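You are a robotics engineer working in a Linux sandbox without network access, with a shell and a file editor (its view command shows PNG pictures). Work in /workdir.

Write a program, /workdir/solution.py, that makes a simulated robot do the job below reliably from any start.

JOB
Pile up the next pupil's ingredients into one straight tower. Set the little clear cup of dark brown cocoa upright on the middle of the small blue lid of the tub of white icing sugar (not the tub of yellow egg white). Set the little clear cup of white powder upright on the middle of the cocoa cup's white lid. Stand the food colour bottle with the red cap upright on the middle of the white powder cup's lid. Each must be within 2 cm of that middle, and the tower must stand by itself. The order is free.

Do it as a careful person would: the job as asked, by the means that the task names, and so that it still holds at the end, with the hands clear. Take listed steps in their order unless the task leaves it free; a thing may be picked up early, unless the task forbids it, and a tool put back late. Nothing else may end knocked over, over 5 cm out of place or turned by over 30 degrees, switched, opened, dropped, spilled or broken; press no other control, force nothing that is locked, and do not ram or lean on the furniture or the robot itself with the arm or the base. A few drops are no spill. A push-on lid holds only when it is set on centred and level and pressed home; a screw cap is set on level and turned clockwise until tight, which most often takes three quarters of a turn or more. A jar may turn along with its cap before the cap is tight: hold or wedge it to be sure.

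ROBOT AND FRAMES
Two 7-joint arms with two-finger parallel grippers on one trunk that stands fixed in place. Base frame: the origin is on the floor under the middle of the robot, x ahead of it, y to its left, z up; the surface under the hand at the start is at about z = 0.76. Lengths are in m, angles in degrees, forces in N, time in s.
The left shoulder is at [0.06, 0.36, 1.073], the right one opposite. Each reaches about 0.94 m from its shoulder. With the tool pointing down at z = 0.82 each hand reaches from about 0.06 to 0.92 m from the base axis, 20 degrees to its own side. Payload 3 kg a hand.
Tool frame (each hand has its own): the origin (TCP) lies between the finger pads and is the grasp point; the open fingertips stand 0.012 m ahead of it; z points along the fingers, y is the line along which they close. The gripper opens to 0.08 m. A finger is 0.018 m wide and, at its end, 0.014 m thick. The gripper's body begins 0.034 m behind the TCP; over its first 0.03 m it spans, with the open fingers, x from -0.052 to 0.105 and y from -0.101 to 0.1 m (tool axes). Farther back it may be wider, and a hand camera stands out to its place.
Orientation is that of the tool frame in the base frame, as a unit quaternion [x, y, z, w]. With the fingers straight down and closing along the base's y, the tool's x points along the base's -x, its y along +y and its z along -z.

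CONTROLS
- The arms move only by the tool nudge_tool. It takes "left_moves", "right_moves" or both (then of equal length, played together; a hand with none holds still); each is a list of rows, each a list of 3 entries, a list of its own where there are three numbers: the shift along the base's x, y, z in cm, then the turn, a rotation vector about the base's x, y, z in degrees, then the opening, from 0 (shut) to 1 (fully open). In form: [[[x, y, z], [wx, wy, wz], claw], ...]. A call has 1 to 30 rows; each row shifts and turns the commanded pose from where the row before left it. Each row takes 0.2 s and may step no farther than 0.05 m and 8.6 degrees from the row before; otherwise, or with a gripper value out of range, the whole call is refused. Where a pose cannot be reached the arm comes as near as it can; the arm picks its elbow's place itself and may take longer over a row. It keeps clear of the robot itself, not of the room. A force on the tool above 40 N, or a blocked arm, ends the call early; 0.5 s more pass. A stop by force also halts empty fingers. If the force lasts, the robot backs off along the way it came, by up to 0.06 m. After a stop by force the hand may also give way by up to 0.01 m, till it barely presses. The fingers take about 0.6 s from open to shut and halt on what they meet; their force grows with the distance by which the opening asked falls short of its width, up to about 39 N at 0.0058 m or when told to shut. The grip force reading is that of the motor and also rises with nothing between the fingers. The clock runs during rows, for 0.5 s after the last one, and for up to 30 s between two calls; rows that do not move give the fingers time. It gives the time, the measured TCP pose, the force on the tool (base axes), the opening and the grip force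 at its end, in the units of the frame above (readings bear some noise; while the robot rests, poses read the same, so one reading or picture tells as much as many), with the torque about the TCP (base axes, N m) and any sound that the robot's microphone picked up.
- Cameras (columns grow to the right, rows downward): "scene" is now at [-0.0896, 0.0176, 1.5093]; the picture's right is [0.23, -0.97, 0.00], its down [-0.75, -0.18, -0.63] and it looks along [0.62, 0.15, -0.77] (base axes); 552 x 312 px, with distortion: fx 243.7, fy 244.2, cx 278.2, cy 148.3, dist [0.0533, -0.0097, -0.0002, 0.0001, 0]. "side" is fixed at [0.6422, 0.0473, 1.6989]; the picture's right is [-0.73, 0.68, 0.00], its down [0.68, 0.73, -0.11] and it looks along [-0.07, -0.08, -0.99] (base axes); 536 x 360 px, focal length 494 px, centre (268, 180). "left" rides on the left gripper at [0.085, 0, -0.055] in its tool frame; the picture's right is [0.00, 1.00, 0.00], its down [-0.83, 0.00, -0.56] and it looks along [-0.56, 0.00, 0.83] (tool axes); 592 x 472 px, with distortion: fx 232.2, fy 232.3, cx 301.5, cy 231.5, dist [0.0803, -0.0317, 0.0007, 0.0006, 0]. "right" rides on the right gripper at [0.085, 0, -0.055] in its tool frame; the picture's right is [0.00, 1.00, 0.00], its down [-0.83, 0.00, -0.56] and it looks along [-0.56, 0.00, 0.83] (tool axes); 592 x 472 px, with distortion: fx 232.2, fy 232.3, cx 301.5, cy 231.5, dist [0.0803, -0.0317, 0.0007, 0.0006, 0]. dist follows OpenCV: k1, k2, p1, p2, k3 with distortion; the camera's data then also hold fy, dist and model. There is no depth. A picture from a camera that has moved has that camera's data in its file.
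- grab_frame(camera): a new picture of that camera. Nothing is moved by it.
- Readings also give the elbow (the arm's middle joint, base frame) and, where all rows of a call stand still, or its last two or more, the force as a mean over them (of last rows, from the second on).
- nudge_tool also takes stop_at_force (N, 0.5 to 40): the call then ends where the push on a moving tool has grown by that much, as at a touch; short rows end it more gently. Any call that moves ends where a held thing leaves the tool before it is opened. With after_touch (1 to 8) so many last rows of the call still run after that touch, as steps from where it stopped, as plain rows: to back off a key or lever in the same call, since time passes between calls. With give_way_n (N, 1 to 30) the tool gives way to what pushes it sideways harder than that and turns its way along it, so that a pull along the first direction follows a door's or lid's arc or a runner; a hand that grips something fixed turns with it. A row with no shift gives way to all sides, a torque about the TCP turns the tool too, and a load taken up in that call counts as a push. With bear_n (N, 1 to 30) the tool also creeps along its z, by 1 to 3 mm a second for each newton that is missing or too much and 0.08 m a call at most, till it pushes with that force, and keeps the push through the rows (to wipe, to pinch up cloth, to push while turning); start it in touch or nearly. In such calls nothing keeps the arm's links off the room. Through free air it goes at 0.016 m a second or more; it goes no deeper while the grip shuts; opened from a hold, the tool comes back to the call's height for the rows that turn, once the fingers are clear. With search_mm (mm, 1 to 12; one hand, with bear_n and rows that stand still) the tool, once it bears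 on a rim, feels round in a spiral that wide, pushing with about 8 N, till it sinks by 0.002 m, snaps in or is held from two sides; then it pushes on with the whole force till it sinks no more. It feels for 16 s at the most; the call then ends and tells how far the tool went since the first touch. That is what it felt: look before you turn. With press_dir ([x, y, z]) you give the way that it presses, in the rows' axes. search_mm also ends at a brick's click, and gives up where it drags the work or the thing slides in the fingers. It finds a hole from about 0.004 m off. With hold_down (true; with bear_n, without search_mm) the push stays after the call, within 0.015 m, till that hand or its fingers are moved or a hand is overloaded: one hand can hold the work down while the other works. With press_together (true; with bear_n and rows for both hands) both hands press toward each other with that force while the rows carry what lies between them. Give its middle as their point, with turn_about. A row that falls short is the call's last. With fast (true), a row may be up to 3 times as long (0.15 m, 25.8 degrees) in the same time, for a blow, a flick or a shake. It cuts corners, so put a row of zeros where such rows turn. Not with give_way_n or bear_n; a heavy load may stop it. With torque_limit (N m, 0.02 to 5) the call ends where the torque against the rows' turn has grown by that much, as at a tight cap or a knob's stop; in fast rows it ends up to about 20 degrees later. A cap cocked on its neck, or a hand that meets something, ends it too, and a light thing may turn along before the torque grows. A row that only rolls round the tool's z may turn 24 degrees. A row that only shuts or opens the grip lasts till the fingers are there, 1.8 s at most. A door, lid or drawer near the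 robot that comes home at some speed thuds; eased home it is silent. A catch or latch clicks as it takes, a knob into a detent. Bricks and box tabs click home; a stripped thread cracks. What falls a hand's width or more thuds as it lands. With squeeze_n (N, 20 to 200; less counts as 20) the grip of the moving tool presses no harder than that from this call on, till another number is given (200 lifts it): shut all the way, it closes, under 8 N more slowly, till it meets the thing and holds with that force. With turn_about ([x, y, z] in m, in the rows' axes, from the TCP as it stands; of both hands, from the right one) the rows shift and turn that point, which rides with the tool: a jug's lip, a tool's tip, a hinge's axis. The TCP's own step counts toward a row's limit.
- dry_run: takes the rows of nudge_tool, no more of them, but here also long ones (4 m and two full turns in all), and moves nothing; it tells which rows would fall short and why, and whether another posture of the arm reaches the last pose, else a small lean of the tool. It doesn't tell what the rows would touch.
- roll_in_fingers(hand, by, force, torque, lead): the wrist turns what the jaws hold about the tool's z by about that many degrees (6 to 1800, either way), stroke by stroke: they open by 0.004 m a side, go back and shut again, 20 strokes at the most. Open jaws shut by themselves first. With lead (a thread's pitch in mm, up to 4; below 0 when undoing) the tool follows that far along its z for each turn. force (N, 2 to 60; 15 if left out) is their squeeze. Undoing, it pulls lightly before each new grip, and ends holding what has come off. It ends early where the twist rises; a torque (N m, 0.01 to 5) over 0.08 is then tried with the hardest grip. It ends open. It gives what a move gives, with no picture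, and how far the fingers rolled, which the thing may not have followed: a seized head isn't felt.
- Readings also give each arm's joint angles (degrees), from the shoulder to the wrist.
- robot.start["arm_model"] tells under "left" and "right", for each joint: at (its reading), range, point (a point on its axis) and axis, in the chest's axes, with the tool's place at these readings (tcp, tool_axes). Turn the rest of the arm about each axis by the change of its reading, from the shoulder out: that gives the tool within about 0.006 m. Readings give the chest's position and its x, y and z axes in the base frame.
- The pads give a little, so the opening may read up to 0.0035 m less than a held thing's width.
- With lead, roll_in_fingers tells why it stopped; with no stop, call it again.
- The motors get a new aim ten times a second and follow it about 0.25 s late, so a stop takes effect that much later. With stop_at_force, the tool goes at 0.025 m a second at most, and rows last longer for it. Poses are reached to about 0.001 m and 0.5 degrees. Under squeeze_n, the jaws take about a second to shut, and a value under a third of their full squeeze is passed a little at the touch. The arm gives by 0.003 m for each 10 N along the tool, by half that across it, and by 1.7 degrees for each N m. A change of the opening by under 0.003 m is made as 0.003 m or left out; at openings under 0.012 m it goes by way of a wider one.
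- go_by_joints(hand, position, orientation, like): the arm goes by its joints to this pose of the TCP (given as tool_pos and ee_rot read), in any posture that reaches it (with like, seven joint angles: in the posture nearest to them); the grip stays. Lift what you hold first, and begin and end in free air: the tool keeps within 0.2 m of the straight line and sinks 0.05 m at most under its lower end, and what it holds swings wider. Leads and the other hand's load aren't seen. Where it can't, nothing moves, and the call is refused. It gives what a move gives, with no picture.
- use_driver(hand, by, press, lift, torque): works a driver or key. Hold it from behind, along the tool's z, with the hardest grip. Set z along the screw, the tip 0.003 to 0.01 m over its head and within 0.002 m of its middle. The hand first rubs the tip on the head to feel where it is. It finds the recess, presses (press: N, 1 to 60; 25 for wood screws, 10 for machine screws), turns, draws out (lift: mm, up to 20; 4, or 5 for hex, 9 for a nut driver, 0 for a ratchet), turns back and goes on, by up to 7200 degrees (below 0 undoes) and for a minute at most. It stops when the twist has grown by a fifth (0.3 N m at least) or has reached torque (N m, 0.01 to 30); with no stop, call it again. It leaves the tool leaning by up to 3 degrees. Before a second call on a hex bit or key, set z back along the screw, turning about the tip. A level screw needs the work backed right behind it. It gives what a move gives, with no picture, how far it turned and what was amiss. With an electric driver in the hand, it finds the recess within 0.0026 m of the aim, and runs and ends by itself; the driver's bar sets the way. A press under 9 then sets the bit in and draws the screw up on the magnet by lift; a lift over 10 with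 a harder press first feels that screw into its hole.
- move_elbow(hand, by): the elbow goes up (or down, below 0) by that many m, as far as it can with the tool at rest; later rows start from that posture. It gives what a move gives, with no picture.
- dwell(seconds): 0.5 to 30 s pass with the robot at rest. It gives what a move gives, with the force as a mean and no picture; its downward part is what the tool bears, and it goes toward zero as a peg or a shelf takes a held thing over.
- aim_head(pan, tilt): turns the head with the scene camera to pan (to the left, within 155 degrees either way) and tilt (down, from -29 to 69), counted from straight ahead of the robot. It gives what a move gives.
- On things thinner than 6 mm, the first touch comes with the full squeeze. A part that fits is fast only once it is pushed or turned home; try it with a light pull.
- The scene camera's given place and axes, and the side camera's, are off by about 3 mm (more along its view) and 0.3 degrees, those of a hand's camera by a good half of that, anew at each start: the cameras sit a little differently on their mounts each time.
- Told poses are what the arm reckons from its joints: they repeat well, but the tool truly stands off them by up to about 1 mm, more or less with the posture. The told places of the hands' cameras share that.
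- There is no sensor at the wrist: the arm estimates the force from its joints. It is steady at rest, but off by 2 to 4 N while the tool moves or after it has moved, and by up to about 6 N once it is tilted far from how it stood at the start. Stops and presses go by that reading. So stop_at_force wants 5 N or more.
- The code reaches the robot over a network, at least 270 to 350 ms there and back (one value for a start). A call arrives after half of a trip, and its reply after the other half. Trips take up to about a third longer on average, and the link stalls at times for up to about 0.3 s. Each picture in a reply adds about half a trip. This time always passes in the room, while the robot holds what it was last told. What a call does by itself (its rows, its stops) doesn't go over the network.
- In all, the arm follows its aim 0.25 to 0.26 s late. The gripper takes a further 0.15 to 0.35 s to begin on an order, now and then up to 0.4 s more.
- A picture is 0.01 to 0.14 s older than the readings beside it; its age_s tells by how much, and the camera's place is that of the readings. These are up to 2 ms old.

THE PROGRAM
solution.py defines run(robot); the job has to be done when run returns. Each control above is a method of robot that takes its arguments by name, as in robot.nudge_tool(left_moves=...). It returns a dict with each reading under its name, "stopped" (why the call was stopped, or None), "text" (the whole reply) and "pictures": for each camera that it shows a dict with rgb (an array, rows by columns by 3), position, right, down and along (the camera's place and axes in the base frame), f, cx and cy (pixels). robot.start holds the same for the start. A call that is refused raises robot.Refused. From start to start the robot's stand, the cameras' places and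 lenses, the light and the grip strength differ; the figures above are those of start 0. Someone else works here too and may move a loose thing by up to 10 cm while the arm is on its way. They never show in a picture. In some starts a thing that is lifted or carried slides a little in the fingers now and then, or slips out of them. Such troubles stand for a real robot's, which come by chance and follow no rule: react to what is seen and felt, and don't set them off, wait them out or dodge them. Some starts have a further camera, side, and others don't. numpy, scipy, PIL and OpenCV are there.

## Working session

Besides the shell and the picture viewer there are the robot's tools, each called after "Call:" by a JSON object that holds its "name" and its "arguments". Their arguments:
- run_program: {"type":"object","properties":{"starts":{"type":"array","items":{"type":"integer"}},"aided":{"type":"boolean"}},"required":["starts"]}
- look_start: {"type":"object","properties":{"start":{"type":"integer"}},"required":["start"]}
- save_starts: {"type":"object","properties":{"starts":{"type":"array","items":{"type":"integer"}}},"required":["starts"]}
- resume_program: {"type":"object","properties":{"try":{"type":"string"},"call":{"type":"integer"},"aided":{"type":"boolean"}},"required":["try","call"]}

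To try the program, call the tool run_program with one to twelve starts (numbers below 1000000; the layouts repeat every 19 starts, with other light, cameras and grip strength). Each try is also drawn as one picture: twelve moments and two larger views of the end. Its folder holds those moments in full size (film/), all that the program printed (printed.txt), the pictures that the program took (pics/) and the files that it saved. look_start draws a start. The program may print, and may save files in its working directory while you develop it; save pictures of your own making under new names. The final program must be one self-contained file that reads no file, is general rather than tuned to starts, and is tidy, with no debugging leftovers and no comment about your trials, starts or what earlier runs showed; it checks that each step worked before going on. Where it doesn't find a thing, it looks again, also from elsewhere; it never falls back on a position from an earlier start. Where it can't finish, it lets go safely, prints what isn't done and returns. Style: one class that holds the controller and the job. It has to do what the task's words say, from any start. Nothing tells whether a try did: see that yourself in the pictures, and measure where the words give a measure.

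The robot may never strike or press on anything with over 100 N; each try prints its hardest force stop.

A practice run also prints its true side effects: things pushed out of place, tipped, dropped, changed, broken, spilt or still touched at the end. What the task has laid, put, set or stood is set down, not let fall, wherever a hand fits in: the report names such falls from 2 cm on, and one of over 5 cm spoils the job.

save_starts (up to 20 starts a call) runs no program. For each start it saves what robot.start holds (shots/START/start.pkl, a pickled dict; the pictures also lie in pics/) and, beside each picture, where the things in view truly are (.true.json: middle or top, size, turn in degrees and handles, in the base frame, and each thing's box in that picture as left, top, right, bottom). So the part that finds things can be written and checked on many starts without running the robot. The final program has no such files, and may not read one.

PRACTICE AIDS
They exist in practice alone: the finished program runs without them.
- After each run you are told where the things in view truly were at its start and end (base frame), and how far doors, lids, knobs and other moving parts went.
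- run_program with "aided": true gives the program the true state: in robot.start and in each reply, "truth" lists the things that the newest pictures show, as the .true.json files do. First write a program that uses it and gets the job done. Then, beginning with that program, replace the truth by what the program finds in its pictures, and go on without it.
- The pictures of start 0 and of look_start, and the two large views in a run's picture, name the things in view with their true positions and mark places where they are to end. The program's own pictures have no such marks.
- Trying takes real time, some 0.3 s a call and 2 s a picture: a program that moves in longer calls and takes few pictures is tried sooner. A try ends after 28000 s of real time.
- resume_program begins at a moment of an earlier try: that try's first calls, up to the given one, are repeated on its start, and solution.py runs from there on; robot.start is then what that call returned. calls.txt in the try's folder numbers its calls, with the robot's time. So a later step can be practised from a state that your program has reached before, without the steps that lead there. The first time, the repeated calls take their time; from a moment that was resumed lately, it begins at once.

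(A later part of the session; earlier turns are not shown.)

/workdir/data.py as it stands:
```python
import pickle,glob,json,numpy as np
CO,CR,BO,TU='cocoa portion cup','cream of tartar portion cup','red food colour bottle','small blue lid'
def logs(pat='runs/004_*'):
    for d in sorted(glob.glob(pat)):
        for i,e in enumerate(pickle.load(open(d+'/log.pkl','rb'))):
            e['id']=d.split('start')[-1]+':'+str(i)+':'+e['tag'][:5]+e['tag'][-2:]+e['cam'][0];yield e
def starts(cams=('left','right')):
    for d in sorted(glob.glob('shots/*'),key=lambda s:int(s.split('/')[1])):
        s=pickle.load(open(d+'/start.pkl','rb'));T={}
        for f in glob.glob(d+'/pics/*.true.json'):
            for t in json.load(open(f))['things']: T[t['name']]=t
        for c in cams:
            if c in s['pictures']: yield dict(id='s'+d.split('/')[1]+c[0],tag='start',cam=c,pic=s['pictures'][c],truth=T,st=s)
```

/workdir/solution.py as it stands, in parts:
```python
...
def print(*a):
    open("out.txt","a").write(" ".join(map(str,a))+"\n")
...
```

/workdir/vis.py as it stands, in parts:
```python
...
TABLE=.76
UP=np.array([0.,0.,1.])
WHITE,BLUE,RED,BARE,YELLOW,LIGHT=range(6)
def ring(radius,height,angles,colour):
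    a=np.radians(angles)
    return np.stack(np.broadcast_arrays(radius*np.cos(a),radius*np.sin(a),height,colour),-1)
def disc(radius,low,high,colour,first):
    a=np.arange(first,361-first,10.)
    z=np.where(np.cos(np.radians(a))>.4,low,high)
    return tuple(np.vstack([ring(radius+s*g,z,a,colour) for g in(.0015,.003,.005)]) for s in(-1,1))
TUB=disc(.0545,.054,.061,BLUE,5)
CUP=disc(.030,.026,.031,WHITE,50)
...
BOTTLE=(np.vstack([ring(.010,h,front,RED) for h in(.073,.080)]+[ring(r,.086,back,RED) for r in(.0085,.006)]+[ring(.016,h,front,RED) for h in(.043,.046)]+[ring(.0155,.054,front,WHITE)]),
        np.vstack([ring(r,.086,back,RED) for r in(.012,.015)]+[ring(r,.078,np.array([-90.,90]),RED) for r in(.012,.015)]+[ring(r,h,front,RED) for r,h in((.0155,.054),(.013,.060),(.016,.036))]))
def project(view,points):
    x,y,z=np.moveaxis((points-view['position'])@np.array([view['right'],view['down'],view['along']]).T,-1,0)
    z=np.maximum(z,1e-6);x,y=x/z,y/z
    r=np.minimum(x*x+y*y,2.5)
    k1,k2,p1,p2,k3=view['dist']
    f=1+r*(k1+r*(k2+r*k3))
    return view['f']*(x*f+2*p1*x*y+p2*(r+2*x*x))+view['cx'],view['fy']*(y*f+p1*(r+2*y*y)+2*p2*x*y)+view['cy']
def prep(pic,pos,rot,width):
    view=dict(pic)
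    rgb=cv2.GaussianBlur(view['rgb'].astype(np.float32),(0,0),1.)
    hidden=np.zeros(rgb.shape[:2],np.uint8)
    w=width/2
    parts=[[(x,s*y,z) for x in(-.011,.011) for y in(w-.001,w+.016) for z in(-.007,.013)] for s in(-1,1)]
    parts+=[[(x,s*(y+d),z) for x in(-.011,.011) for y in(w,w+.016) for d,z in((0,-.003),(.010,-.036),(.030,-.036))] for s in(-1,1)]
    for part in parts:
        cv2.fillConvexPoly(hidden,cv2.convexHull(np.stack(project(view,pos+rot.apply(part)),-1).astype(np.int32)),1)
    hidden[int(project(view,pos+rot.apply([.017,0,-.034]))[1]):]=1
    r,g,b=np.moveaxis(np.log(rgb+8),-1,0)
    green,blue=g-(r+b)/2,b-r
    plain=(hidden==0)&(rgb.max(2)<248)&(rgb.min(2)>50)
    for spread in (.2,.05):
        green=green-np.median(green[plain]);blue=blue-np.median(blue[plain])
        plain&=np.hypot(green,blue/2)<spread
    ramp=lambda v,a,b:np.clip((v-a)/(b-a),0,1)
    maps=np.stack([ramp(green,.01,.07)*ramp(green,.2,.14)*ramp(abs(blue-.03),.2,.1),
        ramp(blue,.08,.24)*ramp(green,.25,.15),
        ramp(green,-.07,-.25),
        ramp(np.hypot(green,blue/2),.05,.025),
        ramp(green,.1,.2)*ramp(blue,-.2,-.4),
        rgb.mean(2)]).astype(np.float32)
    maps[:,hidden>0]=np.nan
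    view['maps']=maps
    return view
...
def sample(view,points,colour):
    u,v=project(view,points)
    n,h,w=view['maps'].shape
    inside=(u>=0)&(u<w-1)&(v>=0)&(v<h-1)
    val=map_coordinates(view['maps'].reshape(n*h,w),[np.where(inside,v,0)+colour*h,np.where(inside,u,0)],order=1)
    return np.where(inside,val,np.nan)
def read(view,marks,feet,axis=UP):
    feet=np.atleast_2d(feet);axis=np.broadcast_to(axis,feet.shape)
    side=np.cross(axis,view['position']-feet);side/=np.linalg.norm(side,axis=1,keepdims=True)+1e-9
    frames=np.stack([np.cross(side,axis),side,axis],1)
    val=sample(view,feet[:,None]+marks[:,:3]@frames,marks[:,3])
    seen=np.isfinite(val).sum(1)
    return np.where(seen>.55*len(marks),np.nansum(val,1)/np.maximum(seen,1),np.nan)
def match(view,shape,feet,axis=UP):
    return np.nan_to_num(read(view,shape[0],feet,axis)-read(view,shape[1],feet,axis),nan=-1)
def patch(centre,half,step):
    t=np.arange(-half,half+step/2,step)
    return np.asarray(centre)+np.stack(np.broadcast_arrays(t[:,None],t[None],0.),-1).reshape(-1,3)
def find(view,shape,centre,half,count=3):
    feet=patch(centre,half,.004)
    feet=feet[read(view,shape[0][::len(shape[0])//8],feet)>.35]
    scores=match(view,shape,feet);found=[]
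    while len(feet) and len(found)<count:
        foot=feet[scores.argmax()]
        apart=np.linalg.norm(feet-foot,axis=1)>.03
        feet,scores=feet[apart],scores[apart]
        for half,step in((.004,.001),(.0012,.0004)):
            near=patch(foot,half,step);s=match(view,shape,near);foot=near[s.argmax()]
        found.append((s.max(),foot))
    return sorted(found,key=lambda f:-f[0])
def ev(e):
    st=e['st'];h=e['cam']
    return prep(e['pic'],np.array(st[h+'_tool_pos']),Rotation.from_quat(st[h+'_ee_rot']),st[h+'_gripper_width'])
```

View /workdir/v/a.png

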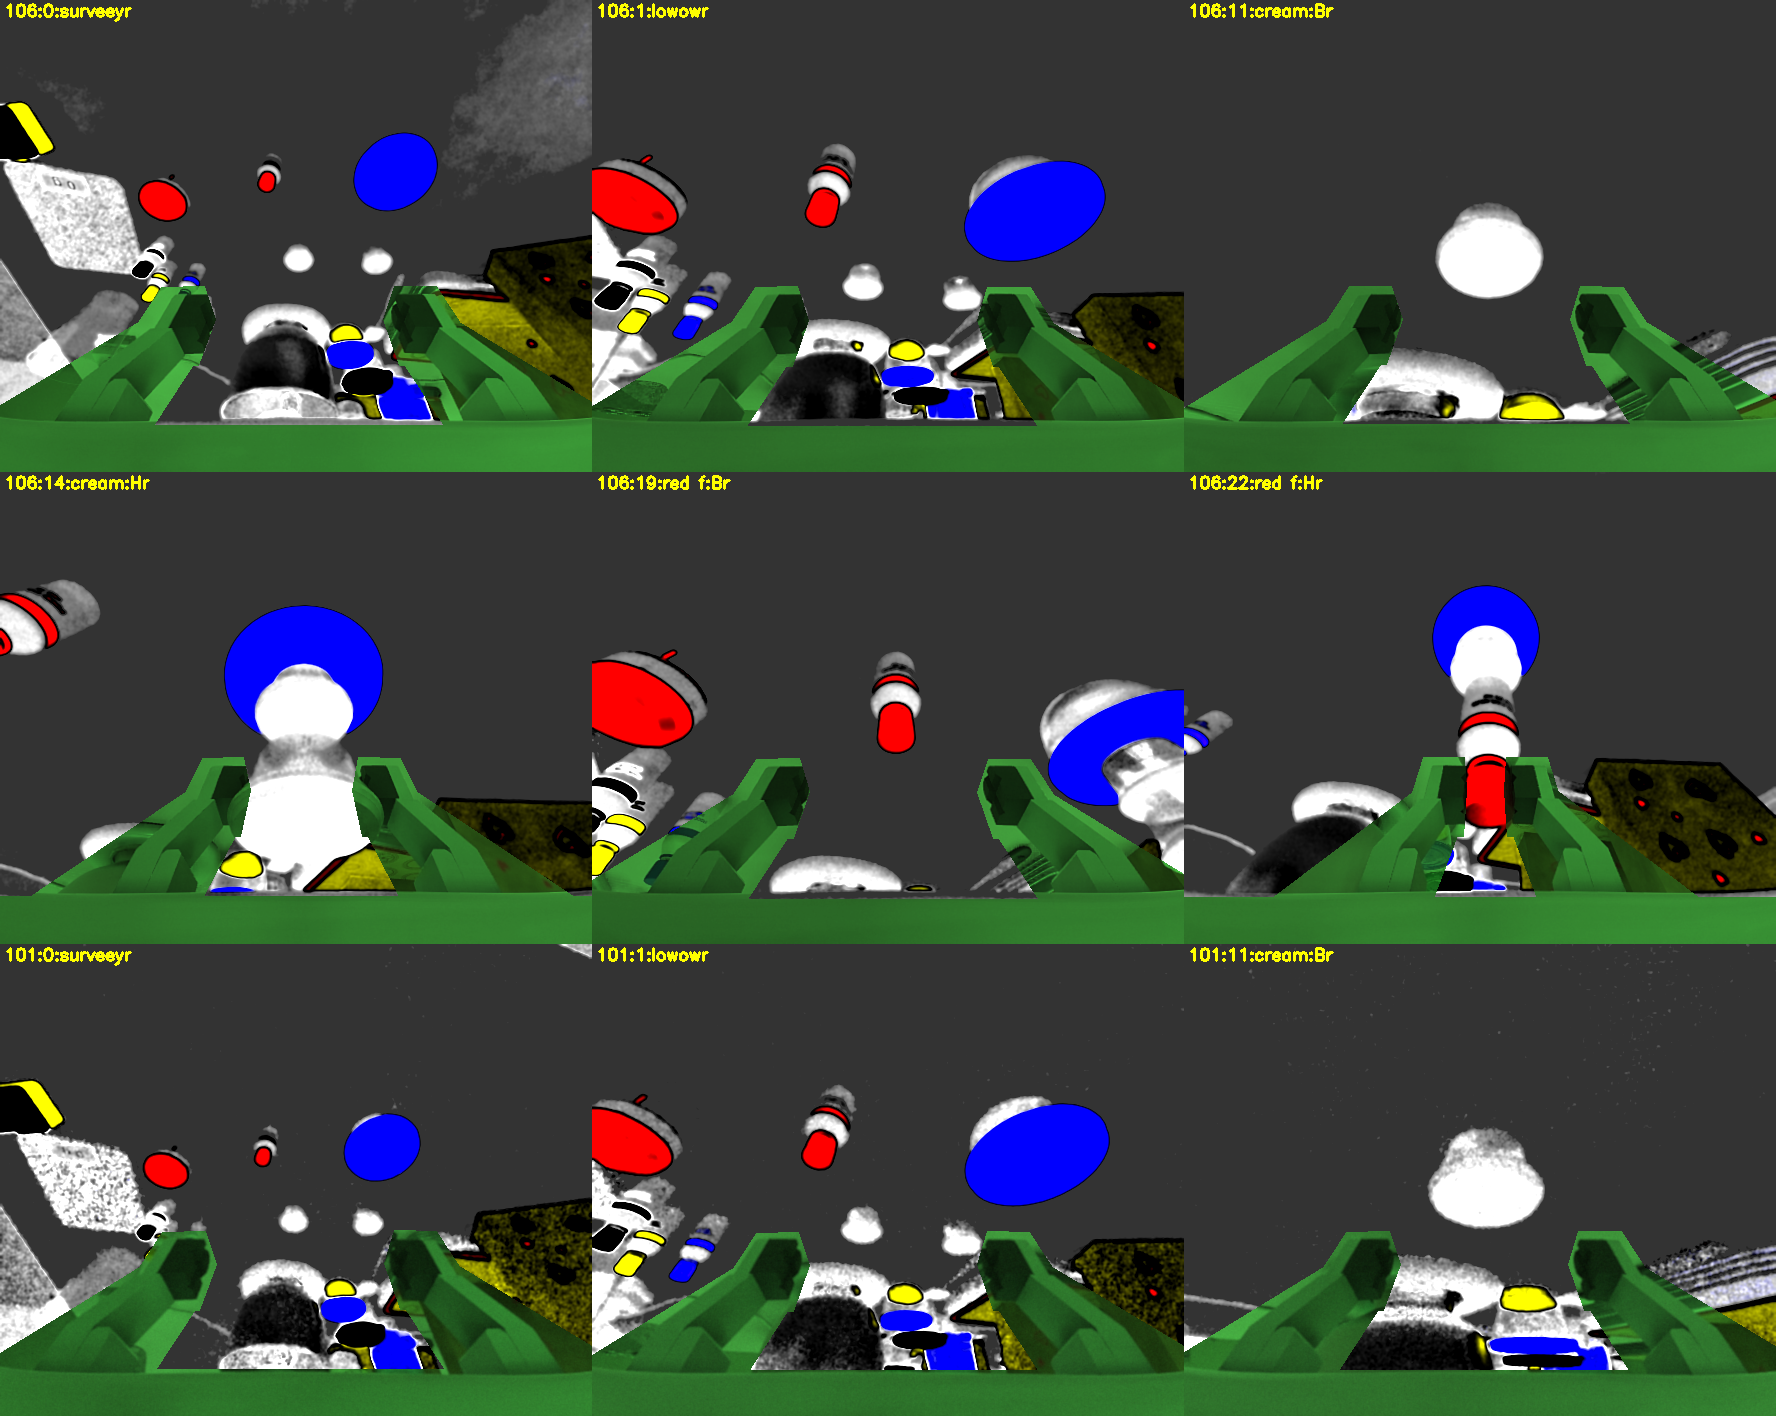

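```bash
cd /workdir && python - <<'E'
s=open('vis.py').read()
s=s.replace("[.017,0,-.034]","[.023,0,-.034]").replace("for y in(w,w+.016) for d,z in((0,-.003),(.010,-.036),(.030,-.036))","for y in(w+.002,w+.014) for d,z in((0,-.003),(.012,-.036),(.024,-.036))")
s=s.replace("    ramp=lambda","    light=rgb.mean(2)/np.median(rgb[plain])\n    ramp=lambda").replace("*ramp(abs(blue-.03),.2,.1),","*ramp(abs(blue-.03),.2,.1)*ramp(light,.25,.4),").replace("rgb.mean(2)]).astype","light]).astype")
open('vis.py','w').write(s)
E
cat > z3.py <<'E'
from data import *;from vis import *;import time,collections
res=collections.defaultdict(list);fal=collections.defaultdict(list)
t0=time.time();n=0
for e in list(logs())+list(starts()):
    if e['tag'][-2:] in(':F',':I'): continue
    v=ev(e);T=e['truth'];n+=1
    for nm,shape,names,dz in(('tub',TUB,[TU],0),('cup',CUP,[CO,CR],0),('bot',BOTTLE,[BO],0)):
        f=find(v,shape,[.68,0,TABLE],.44,4)
        tr=[np.array(T[k]['centre']) for k in names if k in T and (k==TU or T[k]['foot_top_z'][0]<.765)]
        for c in tr:
            vis_=match(v,shape,np.array([c[0],c[1],TABLE]))[0]
            if vis_<=-1: continue
            d=[(s,p[:2]-c[:2]) for s,p in f if np.linalg.norm(p[:2]-c[:2])<.02]
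            close=np.linalg.norm(c[:2]-e['st'][e['cam']+'_tool_pos'][:2])<.07 and e['tag']!='start' and e['tag']!='survey'
            res[nm,(e['tag'][-2:] if close else e['tag'] if e['tag'] in('survey','low','start') else 'other')].append((d[0][0],*d[0][1]*1000,e['id']) if d else (0,0,0,e['id']+' MISS %.2f'%vis_))
        for s,p in f:
            if all(np.linalg.norm(p[:2]-c[:2])>.02 for c in tr): fal[nm].append((round(float(s),2),e['id'],p[:2].round(2).tolist()))
print((time.time()-t0)/n)
for k in sorted(res):
    r=res[k];a=np.array([x[:3] for x in r],float);w=sorted(r)[:2]
    print(k,len(r),'score med %.2f'%np.median(a[:,0]),'err mean',a[:,1:].mean(0).round(1),'max',abs(a[:,1:]).max(0).round(1),'worst',[(round(float(x[0]),2),x[3]) for x in w])
for k in fal: print(k,sorted(fal[k])[::-1][:12])
E
python z3.py
```

```text
0.21578733012789772
('bot', ':A') 10 score med 0.61 err mean [ 0.1 -0.9] max [1.6 3. ] worst [(0.54, '105:18:red f:Ar'), (0.54, '101:18:red f:Ar')]
('bot', ':B') 10 score med 0.73 err mean [ 0.6 -0.4] max [2.4 2.6] worst [(0.69, '106:19:red f:Br'), (0.71, '103:19:red f:Br')]
('bot', ':D') 10 score med 0.76 err mean [ 0.6 -0.5] max [4. 3.] worst [(0.65, '106:20:red f:Dr'), (0.69, '103:20:red f:Dr')]
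('bot', ':H') 2 score med 0.62 err mean [ 0.5 -0.2] max [0.6 0.4] worst [(0.61, '103:28:red f:Hr'), (0.64, '103:22:red f:Hr')]
('bot', 'other') 37 score med 0.82 err mean [ 0.2 -1.1] max [3.6 4.4] worst [(0.6, '102:16:cream:Kr'), (0.67, '101:9:cocoa:Ll')]
('bot', 'ow') 8 score med 0.75 err mean [ 0.3 -1. ] max [2.  3.4] worst [(0.7, '101:1:lowowr'), (0.73, '105:1:lowowr')]
('bot', 'st') 2 score med 0.55 err mean [0.3 0. ] max [0.6 0.4] worst [(0.54, '103:23:loststr'), (0.55, '103:29:loststr')]
('bot', 'start') 27 score med 0.63 err mean [ 0.4 -0.9] max [7.4 4.2] worst [(0.51, 's3r'), (0.51, 's15r')]
('bot', 'survey') 8 score med 0.54 err mean [-0.2 -0.8] max [3. 3.] worst [(0.47, '105:0:surveeyr'), (0.5, '101:0:surveeyr')]
('cup', ':A') 16 score med 0.70 err mean [-3.7 -1. ] max [6.  4.6] worst [(0.68, '106:10:cream:Ar'), (0.69, '100:2:cocoa:Al')]
('cup', ':B') 16 score med 0.66 err mean [-3.9 -0.9] max [6.6 4.6] worst [(0.59, '106:11:cream:Br'), (0.6, '101:11:cream:Br')]
('cup', ':D') 16 score med 0.62 err mean [-3.4 -1.2] max [10.   6.4] worst [(0.32, '101:12:cream:Dr'), (0.44, '105:12:cream:Dr')]
('cup', 'low') 16 score med 0.63 err mean [-2.9 -1.5] max [7.4 4. ] worst [(0.58, '103:1:lowowr'), (0.59, '106:1:lowowr')]
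('cup', 'other') 27 score med 0.61 err mean [-3.4  0.5] max [9.  3.6] worst [(0.0, '100:6:cocoa:Hl MISS -0.07'), (0.0, '101:6:cocoa:Hl MISS 0.00')]
('cup', 'start') 70 score med 0.66 err mean [-2.9 -1.6] max [ 7. 10.] worst [(0.56, 's6r'), (0.57, 's15r')]
('cup', 'survey') 16 score med 0.64 err mean [-3.8 -2.3] max [6.6 6. ] worst [(0.57, '106:0:surveeyr'), (0.59, '101:0:surveeyr')]
('tub', ':H') 24 score med 0.54 err mean [ 0.5 -0.9] max [3.  3.6] worst [(0.46, '106:14:cream:Hr'), (0.48, '104:6:cocoa:Hl')]
('tub', ':K') 24 score med 0.53 err mean [ 0.6 -0.9] max [3. 4.] worst [(0.46, '104:8:cocoa:Kl'), (0.47, '106:16:cream:Kr')]
('tub', ':L') 24 score med 0.58 err mean [ 0.2 -0.9] max [2.6 4.6] worst [(0.52, '106:17:cream:Lr'), (0.53, '101:17:cream:Lr')]
('tub', 'low') 8 score med 0.67 err mean [ 0.3 -2.1] max [2.8 4.6] worst [(0.5, '106:1:lowowr'), (0.57, '103:1:lowowr')]
('tub', 'other') 28 score med 0.66 err mean [-0.7  0.4] max [4. 5.] worst [(0.53, '103:22:red f:Hr'), (0.53, '103:28:red f:Hr')]
('tub', 'start') 35 score med 0.74 err mean [-0.5 -1.1] max [4.4 7.2] worst [(0.57, 's10r'), (0.59, 's3r')]
('tub', 'survey') 8 score med 0.69 err mean [-0.6 -2.1] max [3.  4.6] worst [(0.61, '106:0:surveeyr'), (0.67, '103:0:surveeyr')]
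tub [(0.75, 's0r', [1.01, 0.07]), (0.73, '107:18:red f:Ar', [1.02, 0.07]), (0.73, '102:9:cocoa:Ll', [1.02, 0.11]), (0.71, '103:24:red f:Ar', [1.02, 0.07]), (0.71, '103:18:red f:Ar', [1.02, 0.07]), (0.71, '101:24:red f:Kr', [1.07, 0.12]), (0.7, 's10l', [1.07, 0.12]), (0.69, '101:18:red f:Ar', [1.07, 0.12]), (0.68, '105:18:red f:Ar', [1.07, 0.12]), (0.68, '103:36:red f:Kr', [1.02, 0.07]), (0.68, '103:34:red f:Hr', [1.02, 0.07]), (0.68, '103:30:red f:Ar', [1.01, 0.07])]
cup [(0.56, '105:19:red f:Br', [0.96, -0.35]), (0.53, 's0l', [0.97, 0.15]), (0.53, '105:19:red f:Br', [0.67, 0.18]), (0.52, '103:9:cocoa:Ll', [0.6, -0.02]), (0.52, '102:9:cocoa:Ll', [0.6, 0.03]), (0.52, '100:9:cocoa:Ll', [0.55, 0.04]), (0.52, '100:18:red f:Ar', [0.58, 0.19]), (0.52, '100:0:surveeyr', [0.92, 0.17]), (0.51, '106:2:cocoa:Al', [0.85, 0.2]), (0.51, '105:9:cocoa:Ll', [0.66, 0.04]), (0.51, '100:2:cocoa:Al', [0.8, 0.2]), (0.5, 's7l', [0.97, 0.2])]
bot [(0.57, '107:9:cocoa:Ll', [0.64, -0.29]), (0.54, '104:10:cream:Ar', [0.63, -0.24]), (0.54, '100:10:cream:Ar', [0.63, -0.24]), (0.52, 's3l', [0.67, -0.23]), (0.52, '103:9:cocoa:Ll', [0.64, -0.29]), (0.5, 's16l', [0.67, -0.22]), (0.49, '106:10:cream:Ar', [0.68, -0.23]), (0.49, '100:9:cocoa:Ll', [0.59, -0.24]), (0.48, '104:9:cocoa:Ll', [0.6, -0.24]), (0.45, '101:19:red f:Br', [0.69, -0.25]), (0.44, '106:19:red f:Br', [0.64, -0.25]), (0.44, '104:19:red f:Br', [0.6, -0.25])]
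```

```bash
cd /workdir && cat > z4.py <<'E'
from data import *;from vis import *
import collections
out=collections.defaultdict(list)
for e in logs():
    t=e['tag'];T=e['truth']
    jobs=[]
    if t[-2:] in(':A',':B',':D') and t[0]=='c': jobs.append(('cup'+t[-2:],t[:-2],.030,.026,.031,WHITE))
    if t in('survey','low'): jobs+=[('cup '+t,CR,.03,.026,.031,WHITE),('tub '+t,TU,.0545,.054,.061,BLUE)]
    if t[-2:] in(':H',':L') and t[:2]=='co': jobs.append(('tub'+t[-2:],TU,.0545,.054,.061,BLUE))
    if t[-2:] in(':A',':B',':D') and t[0]=='r': jobs.append(('cap'+t[-2:],BO,.01,.070,.086,RED))
    if not jobs: continue
    v=ev(e)
    for k,n,r,z0,z1,col in jobs:
        c=np.array([*T[n]['centre'][:2],TABLE]);row=[]
        for a in range(0,181,30):
            es=[]
            for sg in(1,-1):
                rr=np.arange(r-.009,r+.009,.0002);z=z0 if np.cos(np.radians(a))>.4 else z1
                val=np.array([read(v,ring(x,z,np.array([sg*a*1.]),col),c)[0] for x in rr])
                i=np.where(val<.5)[0];es.append(rr[i[0]]-r if len(i) else np.nan)
            row.append(np.mean(es)*1000)
        out[k].append(row)
for k in out: print(k.ljust(12),np.nanmedian(out[k],0).round(1),'sd',np.nanstd(out[k],0).round(1))
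E
python z4.py 2>/dev/null
```

```text
cup survey   [ 3.6  2.1 -1.4 -2.1 -3.6 -4.4 -4.4] sd [1.5 1.8 0.5 0.4 1.  1.5 1.7]
tub survey   [-0.   0.2 -0.5 -2.5 -3.6 -3.9 -4. ] sd [1.2 1.2 0.6 0.4 0.8 1.2 1.5]
cup low      [ 7.2  5.4 -1.9 -2.6 -3.6 -3.7 -3.4] sd [0.  0.5 0.8 0.4 1.3 2.  2.3]
tub low      [-0.3 -0.6 -1.  -3.1 -4.1 -4.3 -4.3] sd [1.4 1.1 0.6 0.5 1.3 1.8 2. ]
cup:A        [ 1.2  0.2 -1.6 -2.2 -3.4 -3.8 -3.7] sd [2.1 1.6 0.8 0.3 1.  1.5 1.5]
cup:B        [ 1.3 -0.6 -1.8 -3.2 -3.8 -3.9 -3.8] sd [2.2 1.3 0.7 0.5 1.1 1.6 1.9]
cup:D        [ 1.5  1.7 -1.9 -4.4 -3.9 -3.9 -4.2] sd [2.7 1.5 0.8 1.5 2.3 3.6 4.1]
tub:H        [-1.3 -1.3 -1.4 -3.8 -3.8 -7.9 -9. ] sd [1.7 1.5 1.  0.3 0.8 2.8 0. ]
tub:L        [-0.8 -0.9 -1.3 -2.7 -3.5 -4.8 -7.4] sd [1.7 1.5 0.9 0.2 0.9 1.6 2. ]
cap:A        [ 1.2  1.3 -0.2 -0.7 -1.4 -1.8 -1.8] sd [1.1 0.8 0.2 0.4 0.8 1.2 1.3]
cap:B        [ 2.5  1.8  0.2 -0.7 -1.2 -1.5 -1.7] sd [1.  0.7 0.2 0.3 0.9 1.3 1.6]
cap:D        [ 0.   1.   0.3 -1.5 -2.3 -3.  -3.1] sd [1.6 1.9 0.5 0.5 1.3 2.3 2.6]
```

```bash
cd /workdir && python - <<'E'
s=open('vis.py').read()
a=s.index('def disc');b=s.index('def project')
s=s[:a]+'''def disc(low,high,colour,first):
    a=np.arange(first,361-first,10.)
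    radius,z=(np.interp(np.cos(np.radians(a)),[-.4,.5],ends) for ends in zip(high,low))
    return tuple(np.vstack([ring(radius+s*g,z,a,colour) for g in(.0015,.003,.005)]) for s in(-1,1))
TUB=disc((.0538,.054),(.0508,.061),BLUE,5)
CUP=disc((.0284,.026),(.0263,.031),WHITE,55)
front=np.arange(-60,61,30.);back=np.arange(90,271,30.)
BOTTLE=(np.vstack([ring(.010,h,front,RED) for h in(.073,.080)]+[ring(r,.086,back,RED) for r in(.0075,.005)]+[ring(.016,h,front,RED) for h in(.043,.046)]+[ring(.0155,.054,front,WHITE)]),
        np.vstack([ring(r,.086,back,RED) for r in(.0105,.0135)]+[ring(r,.078,np.array([-90.,90]),RED) for r in(.0115,.015)]+[ring(r,h,front,RED) for r,h in((.0155,.054),(.013,.060),(.016,.036))]))
'''+s[b:]
open('vis.py','w').write(s)
E
python z3.py
cat > z5.py <<'E'
from data import *;from vis import *
for e in logs('runs/004_start10[01]'):
    if e['tag'] in('red food colour bottle:B','red food colour bottle:D','low'):
        v=ev(e);T=e['truth'];f=find(v,BOTTLE,[*T[BO]['centre'][:2],TABLE],.02,1)[0][1]
        hs=np.arange(0,.087,.002);rs=np.interp(hs,[0,.052,.056,.064,.066,.086],[.016,.016,.015,.0095,.01,.01])
        print(e['id']);print(' '.join('%2d'%(h*1000) for h in hs))
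        for col in(RED,WHITE): print(' '.join('%2d'%(9.9*read(v,ring(r,h,np.array([-30.,0,30]),col),f)[0]) for r,h in zip(rs,hs)))
E
python z5.py
```

```text
0.20502224082038517
('bot', ':A') 10 score med 0.67 err mean [ 0.4 -0.6] max [2.  2.6] worst [(0.6, '105:18:red f:Ar'), (0.61, '101:18:red f:Ar')]
('bot', ':B') 10 score med 0.80 err mean [ 0.7 -0.4] max [2.6 2.6] worst [(0.76, '106:19:red f:Br'), (0.79, '103:19:red f:Br')]
('bot', ':D') 10 score med 0.84 err mean [ 0.9 -0.4] max [5.  2.6] worst [(0.74, '106:20:red f:Dr'), (0.78, '103:20:red f:Dr')]
('bot', ':H') 2 score med 0.68 err mean [0.8 0.2] max [1.  0.4] worst [(0.67, '103:28:red f:Hr'), (0.7, '103:22:red f:Hr')]
('bot', 'other') 36 score med 0.86 err mean [ 0.3 -1.4] max [2.6 5. ] worst [(0.72, '101:9:cocoa:Ll'), (0.74, '104:9:cocoa:Ll')]
('bot', 'ow') 8 score med 0.82 err mean [ 0.6 -1.1] max [2.  3.6] worst [(0.77, '101:1:lowowr'), (0.79, '105:1:lowowr')]
('bot', 'st') 2 score med 0.61 err mean [0.8 0.3] max [1.  0.6] worst [(0.6, '103:23:loststr'), (0.61, '103:29:loststr')]
('bot', 'start') 27 score med 0.68 err mean [ 0.8 -0.8] max [7.6 5. ] worst [(0.56, 's15r'), (0.57, 's6r')]
('bot', 'survey') 8 score med 0.59 err mean [ 0.4 -1.3] max [2.6 3.4] worst [(0.53, '105:0:surveeyr'), (0.56, '101:0:surveeyr')]
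('cup', ':A') 16 score med 0.87 err mean [-0. -1.] max [2.4 4. ] worst [(0.85, '102:10:cream:Ar'), (0.86, '105:10:cream:Ar')]
('cup', ':B') 16 score med 0.97 err mean [-0.2 -0.7] max [4.4 3.6] worst [(0.89, '102:11:cream:Br'), (0.93, '101:11:cream:Br')]
('cup', ':D') 16 score med 0.92 err mean [-0.1 -0. ] max [10.6  4. ] worst [(0.45, '105:12:cream:Dr'), (0.52, '101:12:cream:Dr')]
('cup', 'low') 16 score med 0.72 err mean [ 1.1 -0. ] max [5. 4.] worst [(0.65, '101:1:lowowr'), (0.66, '105:1:lowowr')]
('cup', 'other') 27 score med 0.72 err mean [-1.  -0.9] max [4.4 5. ] worst [(0.0, '100:6:cocoa:Hl MISS -0.07'), (0.0, '101:6:cocoa:Hl MISS 0.00')]
('cup', 'start') 70 score med 0.75 err mean [-0.  -1.4] max [5.4 8.6] worst [(0.63, 's6r'), (0.66, 's12l')]
('cup', 'survey') 16 score med 0.72 err mean [-0.4 -0.9] max [2.6 3.6] worst [(0.64, '105:0:surveeyr'), (0.65, '101:0:surveeyr')]
('tub', ':H') 24 score med 0.75 err mean [ 0.2 -0.9] max [2. 4.] worst [(0.64, '102:14:cream:Hr'), (0.65, '102:22:red f:Hr')]
('tub', ':K') 24 score med 0.71 err mean [ 0.2 -1. ] max [2.4 3.6] worst [(0.65, '102:16:cream:Kr'), (0.66, '102:24:red f:Kr')]
('tub', ':L') 24 score med 0.71 err mean [ 0.2 -1.1] max [2.4 4.4] worst [(0.67, '102:17:cream:Lr'), (0.67, '102:25:red f:Lr')]
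('tub', 'low') 8 score med 0.98 err mean [ 0.3 -0.4] max [1.6 2.6] worst [(0.89, '102:1:lowowr'), (0.95, '106:1:lowowr')]
('tub', 'other') 29 score med 0.77 err mean [ 0.3 -0.4] max [2.6 3.6] worst [(0.71, '102:18:red f:Ar'), (0.74, '105:18:red f:Ar')]
('tub', 'start') 35 score med 0.97 err mean [ 0.2 -1.3] max [5. 6.] worst [(0.9, 's6l'), (0.92, 's2r')]
('tub', 'survey') 8 score med 0.96 err mean [-0.3 -0.7] max [2.4 3. ] worst [(0.91, '102:0:surveeyr'), (0.94, '105:0:surveeyr')]
tub [(0.77, 's0r', [1.01, 0.08]), (0.7, '106:18:red f:Ar', [1.01, 0.12]), (0.7, '103:24:red f:Ar', [1.02, 0.07]), (0.69, 's5l', [0.97, 0.12]), (0.69, '103:30:red f:Ar', [1.02, 0.07]), (0.69, '101:18:red f:Ar', [1.07, 0.12]), (0.68, '104:18:red f:Ar', [0.98, 0.13]), (0.68, '102:18:red f:Ar', [1.02, 0.12]), (0.67, '103:34:red f:Hr', [1.02, 0.07]), (0.65, '103:18:red f:Ar', [1.02, 0.07]), (0.65, '102:9:cocoa:Ll', [1.02, 0.11]), (0.64, '107:18:red f:Ar', [1.02, 0.07])]
cup [(0.58, 's18l', [0.97, 0.2]), (0.56, '106:22:red f:Hr', [0.96, 0.17]), (0.56, '105:19:red f:Br', [0.97, -0.35]), (0.55, 's2l', [1.01, 0.2]), (0.55, 's13l', [0.92, 0.2]), (0.54, 's6l', [1.03, 0.19]), (0.54, '104:0:surveeyr', [0.93, 0.17]), (0.54, '100:0:surveeyr', [0.93, 0.17]), (0.53, 's10l', [1.02, 0.2]), (0.52, 's5l', [0.93, 0.2]), (0.52, 's15l', [0.97, 0.2]), (0.52, '106:11:cream:Br', [0.95, 0.02])]
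bot [(0.54, '107:9:cocoa:Ll', [0.64, -0.29]), (0.53, '103:9:cocoa:Ll', [0.64, -0.29]), (0.52, 's3l', [0.67, -0.23]), (0.52, '106:10:cream:Ar', [0.68, -0.23]), (0.51, '100:10:cream:Ar', [0.63, -0.24]), (0.48, 's16l', [0.67, -0.23]), (0.47, '104:10:cream:Ar', [0.63, -0.24]), (0.45, '104:19:red f:Br', [0.6, -0.25]), (0.44, '102:19:red f:Br', [0.65, -0.25]), (0.43, '107:6:cocoa:Hl', [0.64, -0.26]), (0.43, '103:17:cream:Lr', [0.66, -0.27]), (0.43, '101:19:red f:Br', [0.69, -0.25])]
100:1:lowowr
 0  2  4  6  8 10 12 14 16 18 20 22 24 26 28 30 32 34 36 38 40 42 44 46 48 50 52 54 56 58 60 62 64 66 68 70 72 74 76 78 80 82 84 86
 0  0  0  0  0  0  0  0  0  0  0  0  0  0  0  0  0  0  0  0  0  4  9  9  3  0  0  0  0  0  0  0  0  3  6  8  9  9  9  9  9  9  9  9
 0  2  3  4  4  4  4  4  3  3  2  1  0  0  0  0  0  1  2  1  0  0  0  0  0  0  4  8  9  9  9  9  0  0  0  0  0  0  0  0  0  0  0  0
100:19:red f:Br
 0  2  4  6  8 10 12 14 16 18 20 22 24 26 28 30 32 34 36 38 40 42 44 46 48 50 52 54 56 58 60 62 64 66 68 70 72 74 76 78 80 82 84 86
 0  0  0  0  0  0  0  0  0  0  0  0  0  0  0  0  0  0  0  0  0  6  9  8  1  0  0  0  0  0  0  0  2  8  8  9  9  9  9  9  9  9  9  9
 0  1  2  3  4  4  3  3  3  2  2  1  0  0  0  0  0  2  2  0  0  0  0  0  0  1  5  8  9  9  9  8  0  0  0  0  0  0  0  0  0  0  0  0
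100:20:red f:Dr
 0  2  4  6  8 10 12 14 16 18 20 22 24 26 28 30 32 34 36 38 40 42 44 46 48 50 52 54 56 58 60 62 64 66 68 70 72 74 76 78 80 82 84 86
 0  0  0  0  0  0  0  0  0  0  0  0  0  0  0  0  0  0  0  0  0  4  9  9  9  0  0  0  0  0  0  0  0  9  5  5  9  9  9  9  9  9  9  9
 0  2  4  4  4  5  5  5  4  4  4  4  1  0  0  0  0  2  4  4  1  0  0  0  0  0  6  8  9  9  9  9  0  0  0  0  0  0  0  0  0  0  0  0
101:1:lowowr
 0  2  4  6  8 10 12 14 16 18 20 22 24 26 28 30 32 34 36 38 40 42 44 46 48 50 52 54 56 58 60 62 64 66 68 70 72 74 76 78 80 82 84 86
 0  0  0  0  0  0  0  0  0  0  0  0  0  0  0  0  0  0  0  0  0  3  8  8  2  0  0  0  0  0  0  0  0  1  5  8  9  9  9  9  9  9  9  9
 0  1  2  3  3  4  4  4  4  3  2  1  0  0  0  0  0  1  1  0  0  0  0  0  0  0  4  7  8  9  9  8  0  0  0  0  0  0  0  0  0  0  0  0
101:19:red f:Br
 0  2  4  6  8 10 12 14 16 18 20 22 24 26 28 30 32 34 36 38 40 42 44 46 48 50 52 54 56 58 60 62 64 66 68 70 72 74 76 78 80 82 84 86
 0  0  0  0  0  0  0  0  0  0  0  0  0  0  0  0  0  0  0  0  0  5  9  7  1  0  0  0  0  0  0  0  0  5  9  9  9  9  9  9  9  9  9  9
 0  0  1  2  3  3  3  3  3  2  2  1  0  0  0  0  0  1  1  0  0  0  0  0  0  0  5  7  8  9  9  9  0  0  0  0  0  0  0  0  0  0  0  0
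101:20:red f:Dr
 0  2  4  6  8 10 12 14 16 18 20 22 24 26 28 30 32 34 36 38 40 42 44 46 48 50 52 54 56 58 60 62 64 66 68 70 72 74 76 78 80 82 84 86
 0  0  0  0  0  0  0  0  0  0  0  0  0  0  0  0  0  0  0  0  0  2  9  9  8  0  0  0  0  0  0  0  0  8  4  4  9  9  9  9  9  9  9  9
 0  2  4  5  5  4  4  4  4  3  3  3  1  0  0  0  0  1  3  3  0  0  0  0  0  0  6  8  9  9  9  9  1  0  0  0  0  0  0  0  0  0  0  0
```

```bash
cd /workdir && python - <<'E'
s=open('vis.py').read()
a=s.index('def ring');b=s.index('def project')
s=s[:a]+'''def ring(profile,angles):
    a=np.radians(angles)
    return np.vstack([np.stack(np.broadcast_arrays(r*np.cos(a),r*np.sin(a),z),-1) for r,z in profile])
def rim(low,high,angles,side):
    radius,z=(np.interp(np.cos(np.radians(angles)),[-.4,.5],ends) for ends in zip(high,low))
    return ring([(radius+side*g,z) for g in(.0015,.003,.005)],angles)
ROUND=np.arange(5,360,10.);FRONT=np.arange(-60,61,30.);BACK=FRONT+180
TL=(.0538,.054),(.0508,.061);CL=(.0284,.026),(.0263,.031)
TUB=[(rim(*TL,ROUND,-1),BLUE,1),(rim(*TL,ROUND,1),BLUE,0)]
CUP=[(ring([(.008,.031),(.018,.031)],ROUND[::4]),WHITE,1),(rim(*CL,ROUND[5:31],-1),WHITE,1)]+[(rim(*CL,a,1),WHITE,0) for a in np.array_split(ROUND[5:31],3)]
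BOTTLE=[(np.vstack([ring([(.01,.073),(.01,.08)],FRONT),ring([(.0075,.086),(.005,.086)],BACK)]),RED,1),
    (ring([(.0155,.055),(.014,.058)],FRONT),WHITE,1),
    (ring([(.0105,.086),(.0135,.086)],BACK),RED,0)]+[(ring([(r,z) for r in(.012,.015) for z in(.074,.082)],[a]),RED,0) for a in(90,270)]
BAND=ring([(.016,.044),(.016,.046)],FRONT)
'''+s[b:]
a=s.index('def read');b=s.index('def patch')
s=s[:a]+'''def read(view,marks,colour,feet,axis=UP):
    feet=np.atleast_2d(feet);axis=np.broadcast_to(axis,feet.shape)
    side=np.cross(axis,view['position']-feet);side/=np.linalg.norm(side,axis=1,keepdims=True)+1e-9
    frames=np.stack([np.cross(side,axis),side,axis],1)
    val=sample(view,feet[:,None]+marks@frames,colour)
    seen=np.isfinite(val).sum(1)
    return np.where(seen>.55*len(marks),np.nansum(val,1)/np.maximum(seen,1),np.nan)
def match(view,shape,feet,axis=UP):
    parts=[1-abs(wanted-read(view,marks,colour,feet,axis)) for marks,colour,wanted in shape]
    return np.nan_to_num(parts[0])*np.prod(np.nan_to_num(parts[1:],nan=.7),0)
'''+s[b:]
s=s.replace("read(view,shape[0][::len(shape[0])//8],feet)>.35","read(view,shape[0][0][::len(shape[0][0])//8],shape[0][1],feet)>.4")
open('vis.py','w').write(s)
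E
sed -i 's/if vis_<=-1: continue/if np.isnan(read(v,shape[0][0],shape[0][1],np.array([c[0],c[1],TABLE]))[0]): continue/; s/fal\[nm\].append((round(float(s),2),e\[.id.\],p\[:2\].round(2).tolist()))/fal[nm].append((round(float(s),2),e["id"],p[:2].round(2).tolist(),round(float(read(v,shape[0][0],LIGHT,p)[0]),2)))/' z3.py; python z3.py
```

```text
0.20799356755756196
('bot', ':A') 10 score med 0.66 err mean [ 0.8 -0.4] max [2.6 2.4] worst [(0.58, '105:18:red f:Ar'), (0.63, '101:18:red f:Ar')]
('bot', ':B') 10 score med 0.80 err mean [ 0.8 -0.3] max [3.6 2.6] worst [(0.71, '106:19:red f:Br'), (0.74, '103:31:red f:Br')]
('bot', ':D') 10 score med 0.78 err mean [ 0.1 -0.6] max [6.  2.6] worst [(0.62, '106:20:red f:Dr'), (0.71, '103:26:red f:Dr')]
('bot', ':H') 2 score med 0.74 err mean [1.3 0.2] max [1.6 0.4] worst [(0.73, '103:28:red f:Hr'), (0.75, '103:22:red f:Hr')]
('bot', 'other') 32 score med 0.82 err mean [-0.2 -1.1] max [3. 5.] worst [(0.28, '104:6:cocoa:Hl'), (0.43, '106:8:cocoa:Kl')]
('bot', 'ow') 8 score med 0.84 err mean [ 0.4 -1.1] max [2.6 3.6] worst [(0.78, '106:1:lowowr'), (0.79, '101:1:lowowr')]
('bot', 'st') 2 score med 0.62 err mean [1.3 0.5] max [1.6 1. ] worst [(0.6, '103:23:loststr'), (0.63, '103:29:loststr')]
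('bot', 'start') 27 score med 0.66 err mean [ 1.1 -0.7] max [8.  4.6] worst [(0.45, 's2r'), (0.49, 's6r')]
('bot', 'survey') 8 score med 0.65 err mean [ 0.9 -1.3] max [2.6 3. ] worst [(0.48, '105:0:surveeyr'), (0.54, '106:0:surveeyr')]
('cup', ':A') 16 score med 0.77 err mean [ 0.6 -1. ] max [3.  4.4] worst [(0.66, '102:10:cream:Ar'), (0.72, '104:10:cream:Ar')]
('cup', ':B') 16 score med 0.95 err mean [ 0.1 -0.6] max [4.6 4. ] worst [(0.7, '102:11:cream:Br'), (0.88, '105:11:cream:Br')]
('cup', ':D') 16 score med 0.92 err mean [ 0.3 -0. ] max [11.  4.] worst [(0.15, '105:12:cream:Dr'), (0.22, '101:12:cream:Dr')]
('cup', 'low') 16 score med 0.57 err mean [2.5 0.4] max [6.6 3.6] worst [(0.43, '105:1:lowowr'), (0.43, '102:1:lowowr')]
('cup', 'other') 30 score med 0.56 err mean [-0.3 -1.6] max [4. 6.] worst [(0.0, '100:6:cocoa:Hl MISS 0.00'), (0.0, '101:6:cocoa:Hl MISS 0.00')]
('cup', 'start') 73 score med 0.58 err mean [ 1.  -1.3] max [6.6 9.6] worst [(0.34, 's3l'), (0.34, 's12l')]
('cup', 'survey') 16 score med 0.55 err mean [ 1.  -0.3] max [4. 3.] worst [(0.45, '105:0:surveeyr'), (0.48, '105:0:surveeyr')]
('tub', ':H') 24 score med 0.75 err mean [ 0.2 -0.9] max [2. 4.] worst [(0.66, '102:14:cream:Hr'), (0.67, '102:22:red f:Hr')]
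('tub', ':K') 24 score med 0.71 err mean [ 0.2 -1. ] max [2.4 3.6] worst [(0.67, '102:16:cream:Kr'), (0.67, '102:24:red f:Kr')]
('tub', ':L') 24 score med 0.72 err mean [ 0.1 -1.1] max [2.4 4.4] worst [(0.68, '102:17:cream:Lr'), (0.69, '102:25:red f:Lr')]
('tub', 'low') 8 score med 0.98 err mean [ 0.3 -0.4] max [1.6 2.6] worst [(0.89, '102:1:lowowr'), (0.95, '106:1:lowowr')]
('tub', 'other') 30 score med 0.77 err mean [ 0.3 -0.4] max [2.6 3.6] worst [(0.73, '102:18:red f:Ar'), (0.74, '100:19:red f:Br')]
('tub', 'start') 35 score med 0.97 err mean [ 0.2 -1.3] max [5. 6.] worst [(0.9, 's6l'), (0.92, 's2r')]
('tub', 'survey') 8 score med 0.96 err mean [-0.2 -0.7] max [2. 3.] worst [(0.91, '102:0:surveeyr'), (0.95, '105:0:surveeyr')]
tub [(0.78, 's0r', [1.01, 0.08], 0.55), (0.72, '103:24:red f:Ar', [1.02, 0.07], 0.54), (0.71, 's5l', [0.97, 0.12], 0.6), (0.71, '103:30:red f:Ar', [1.01, 0.07], 0.54), (0.71, '101:18:red f:Ar', [1.07, 0.12], 0.56), (0.7, 's6r', [1.07, 0.13], 0.61), (0.7, 's18l', [1.02, 0.1], 0.55), (0.7, 's10l', [1.07, 0.1], 0.55), (0.7, '107:18:red f:Ar', [1.03, 0.08], 0.51), (0.7, '103:34:red f:Hr', [1.02, 0.07], 0.55), (0.7, '102:9:cocoa:Ll', [1.01, 0.12], 0.55), (0.7, '102:18:red f:Ar', [1.02, 0.12], 0.59)]
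cup [(0.49, '106:11:cream:Br', [0.96, 0.03], 0.76), (0.45, '104:2:cocoa:Al', [1.11, 0.02], 0.9), (0.45, '104:19:red f:Br', [0.87, -0.34], 0.92), (0.43, 's18l', [0.97, 0.2], 0.87), (0.43, '106:14:cream:Hr', [0.99, 0.23], 0.49), (0.43, '103:8:cocoa:Kl', [0.62, -0.21], 0.86), (0.42, 's2l', [0.95, -0.32], 0.98), (0.42, '102:19:red f:Br', [0.93, -0.35], 0.88), (0.42, '100:19:red f:Br', [0.88, -0.34], 0.99), (0.41, 's13l', [0.92, 0.2], 0.89), (0.41, '104:8:cocoa:Kl', [0.58, -0.15], 1.0), (0.41, '104:16:cream:Kr', [0.94, 0.23], 0.49)]
bot [(0.29, '106:22:red f:Hr', [0.69, 0.1], 0.48), (0.29, '103:34:red f:Hr', [0.7, 0.03], 0.53), (0.29, '102:22:red f:Hr', [0.71, 0.1], 0.56), (0.28, '105:22:red f:Hr', [0.75, 0.09], 0.44), (0.28, '100:22:red f:Hr', [0.64, 0.11], 0.54), (0.27, '101:22:red f:Hr', [0.74, 0.1], 0.57), (0.26, '107:22:red f:Hr', [0.69, 0.04], 0.53), (0.23, '104:22:red f:Hr', [0.56, 0.08], 0.72), (0.21, '104:22:red f:Hr', [0.6, 0.09], 0.62), (0.19, '107:22:red f:Hr', [0.73, 0.03], 0.28), (0.19, '105:22:red f:Hr', [0.77, 0.09], 0.26), (0.19, '103:36:red f:Kr', [1.0, 0.34], 0.38)]
```

```bash
cd /workdir && cat > z6.py <<'E'
from data import *;from vis import *
tr_=[];fa=[]
AR=ring([(.04,.03),(.05,.03)],ROUND[3:33]);IN=ring([(.006,.031),(.016,.031)],ROUND[::4])
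for e in list(logs())+list(starts()):
    if e['tag'][-2:] in(':F',':I',':D',':H'): continue
    v=ev(e);T=e['truth']
    tr=[np.array(T[k]['centre']) for k in (CO,CR) if k in T and T[k]['foot_top_z'][0]<.765]
    for s,p in find(v,CUP,[.68,0,TABLE],.44,5):
        if s<.3: continue
        row=(round(float(s),2),round(float(read(v,AR,BARE,p)[0]),2),round(float(read(v,IN,LIGHT,p)[0]),2),round(float(np.nanstd(sample(v,p+IN,LIGHT))),2),e['id'],p[:2].round(2).tolist())
        (tr_ if any(np.linalg.norm(p[:2]-c[:2])<.02 for c in tr) else fa).append(row)
for i in range(4):
    print('TRUE by',i,sorted(tr_,key=lambda r:r[i]*(-1 if i==3 else 1))[:5])
print(len(tr_),len(fa))
for r in sorted(fa,key=lambda r:-r[0]*np.nan_to_num(r[1]))[:25]: print(r)
E
python z6.py
```

```text
TRUE by 0 [(0.31, nan, nan, 0.03, 's6r', [0.79, 0.11]), (0.34, 1.0, nan, 0.05, '103:2:cocoa:Al', [0.76, -0.09]), (0.34, nan, 1.11, 0.02, '107:3:cocoa:Bl', [0.76, -0.1]), (0.34, 0.98, 1.06, 0.01, 's3l', [0.77, -0.06]), (0.34, nan, 0.91, 0.01, 's12l', [0.77, -0.1])]
TRUE by 1 [(0.61, 0.87, 1.12, 0.01, '103:1:lowowr', [0.75, 0.05]), (0.57, 0.93, 1.15, 0.01, '100:1:lowowr', [0.7, 0.1]), (0.43, 0.93, 1.18, 0.01, '102:1:lowowr', [0.76, 0.1]), (0.44, 0.93, 1.15, 0.01, '104:1:lowowr', [0.71, 0.1]), (0.41, nan, 1.14, 0.03, '103:3:cocoa:Bl', [0.76, -0.1])]
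TRUE by 2 [(0.94, 1.0, 0.99, 0.06, '100:11:cream:Br', [0.72, -0.05]), (0.6, 1.0, 0.99, 0.01, '102:9:cocoa:Ll', [0.77, -0.05]), (0.57, 1.0, 1.01, 0.01, '100:9:cocoa:Ll', [0.72, -0.05]), (0.7, 1.0, 1.01, 0.05, '102:11:cream:Br', [0.77, -0.05]), (0.9, 1.0, 1.02, 0.02, '101:11:cream:Br', [0.82, -0.05])]
TRUE by 3 [(0.37, 1.0, 1.02, 0.09, '104:2:cocoa:Al', [0.71, -0.04]), (0.94, 1.0, 1.11, 0.08, '105:3:cocoa:Bl', [0.8, 0.1]), (0.95, 1.0, 1.1, 0.07, '101:3:cocoa:Bl', [0.8, 0.1]), (0.97, 1.0, 1.07, 0.07, '102:3:cocoa:Bl', [0.75, 0.1]), (0.94, 1.0, 0.99, 0.06, '100:11:cream:Br', [0.72, -0.05])]
171 137
(0.32, 0.58, 1.02, 0.09, 's2r', [0.89, -0.31])
(0.31, 0.53, 0.92, 0.1, 's10r', [0.88, -0.31])
(0.34, 0.45, 0.66, 0.16, '105:10:cream:Ar', [1.04, -0.12])
(0.41, 0.37, 0.91, 0.06, 's13l', [0.92, 0.2])
(0.43, 0.35, 0.89, 0.06, 's18l', [0.97, 0.2])
(0.33, 0.43, 0.66, 0.13, '101:10:cream:Ar', [1.03, -0.12])
(0.31, 0.43, 0.85, 0.14, '104:18:red f:Ar', [0.78, -0.31])
(0.36, 0.36, 0.99, 0.07, 's6l', [1.03, 0.19])
(0.33, 0.36, 0.93, 0.07, '103:18:red f:Ar', [0.96, 0.11])
(0.39, 0.3, 0.94, 0.08, 's2l', [1.01, 0.2])
(0.32, 0.36, 0.95, 0.07, 's5l', [0.93, 0.2])
(0.3, 0.35, 0.85, 0.14, '101:18:red f:Ar', [0.87, -0.31])
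(0.35, 0.29, 0.93, 0.07, 's10l', [1.02, 0.2])
(0.36, 0.26, 0.99, 0.08, 's19l', [0.96, 0.15])
(0.34, 0.27, 0.89, 0.05, '100:2:cocoa:Al', [1.11, 0.03])
(0.35, 0.19, 0.97, 0.09, '100:0:surveeyr', [0.93, 0.17])
(0.33, 0.19, 1.02, 0.08, 's1r', [0.92, 0.17])
(0.34, 0.17, 0.94, 0.08, '104:0:surveeyr', [0.93, 0.17])
(0.3, 0.16, 0.9, 0.14, '103:30:red f:Ar', [0.82, -0.36])
(0.3, nan, 0.91, 0.14, '100:2:cocoa:Al', [1.08, 0.18])
(0.37, nan, 0.51, 0.01, '100:3:cocoa:Bl', [0.87, 0.23])
(0.37, nan, 0.91, 0.15, '100:8:cocoa:Kl', [0.58, -0.15])
(0.37, nan, 0.45, 0.02, '100:8:cocoa:Kl', [0.84, 0.22])
(0.35, nan, 0.47, 0.07, '100:9:cocoa:Ll', [0.88, 0.22])
(0.31, nan, 0.68, 0.06, '100:9:cocoa:Ll', [1.1, 0.35])
```

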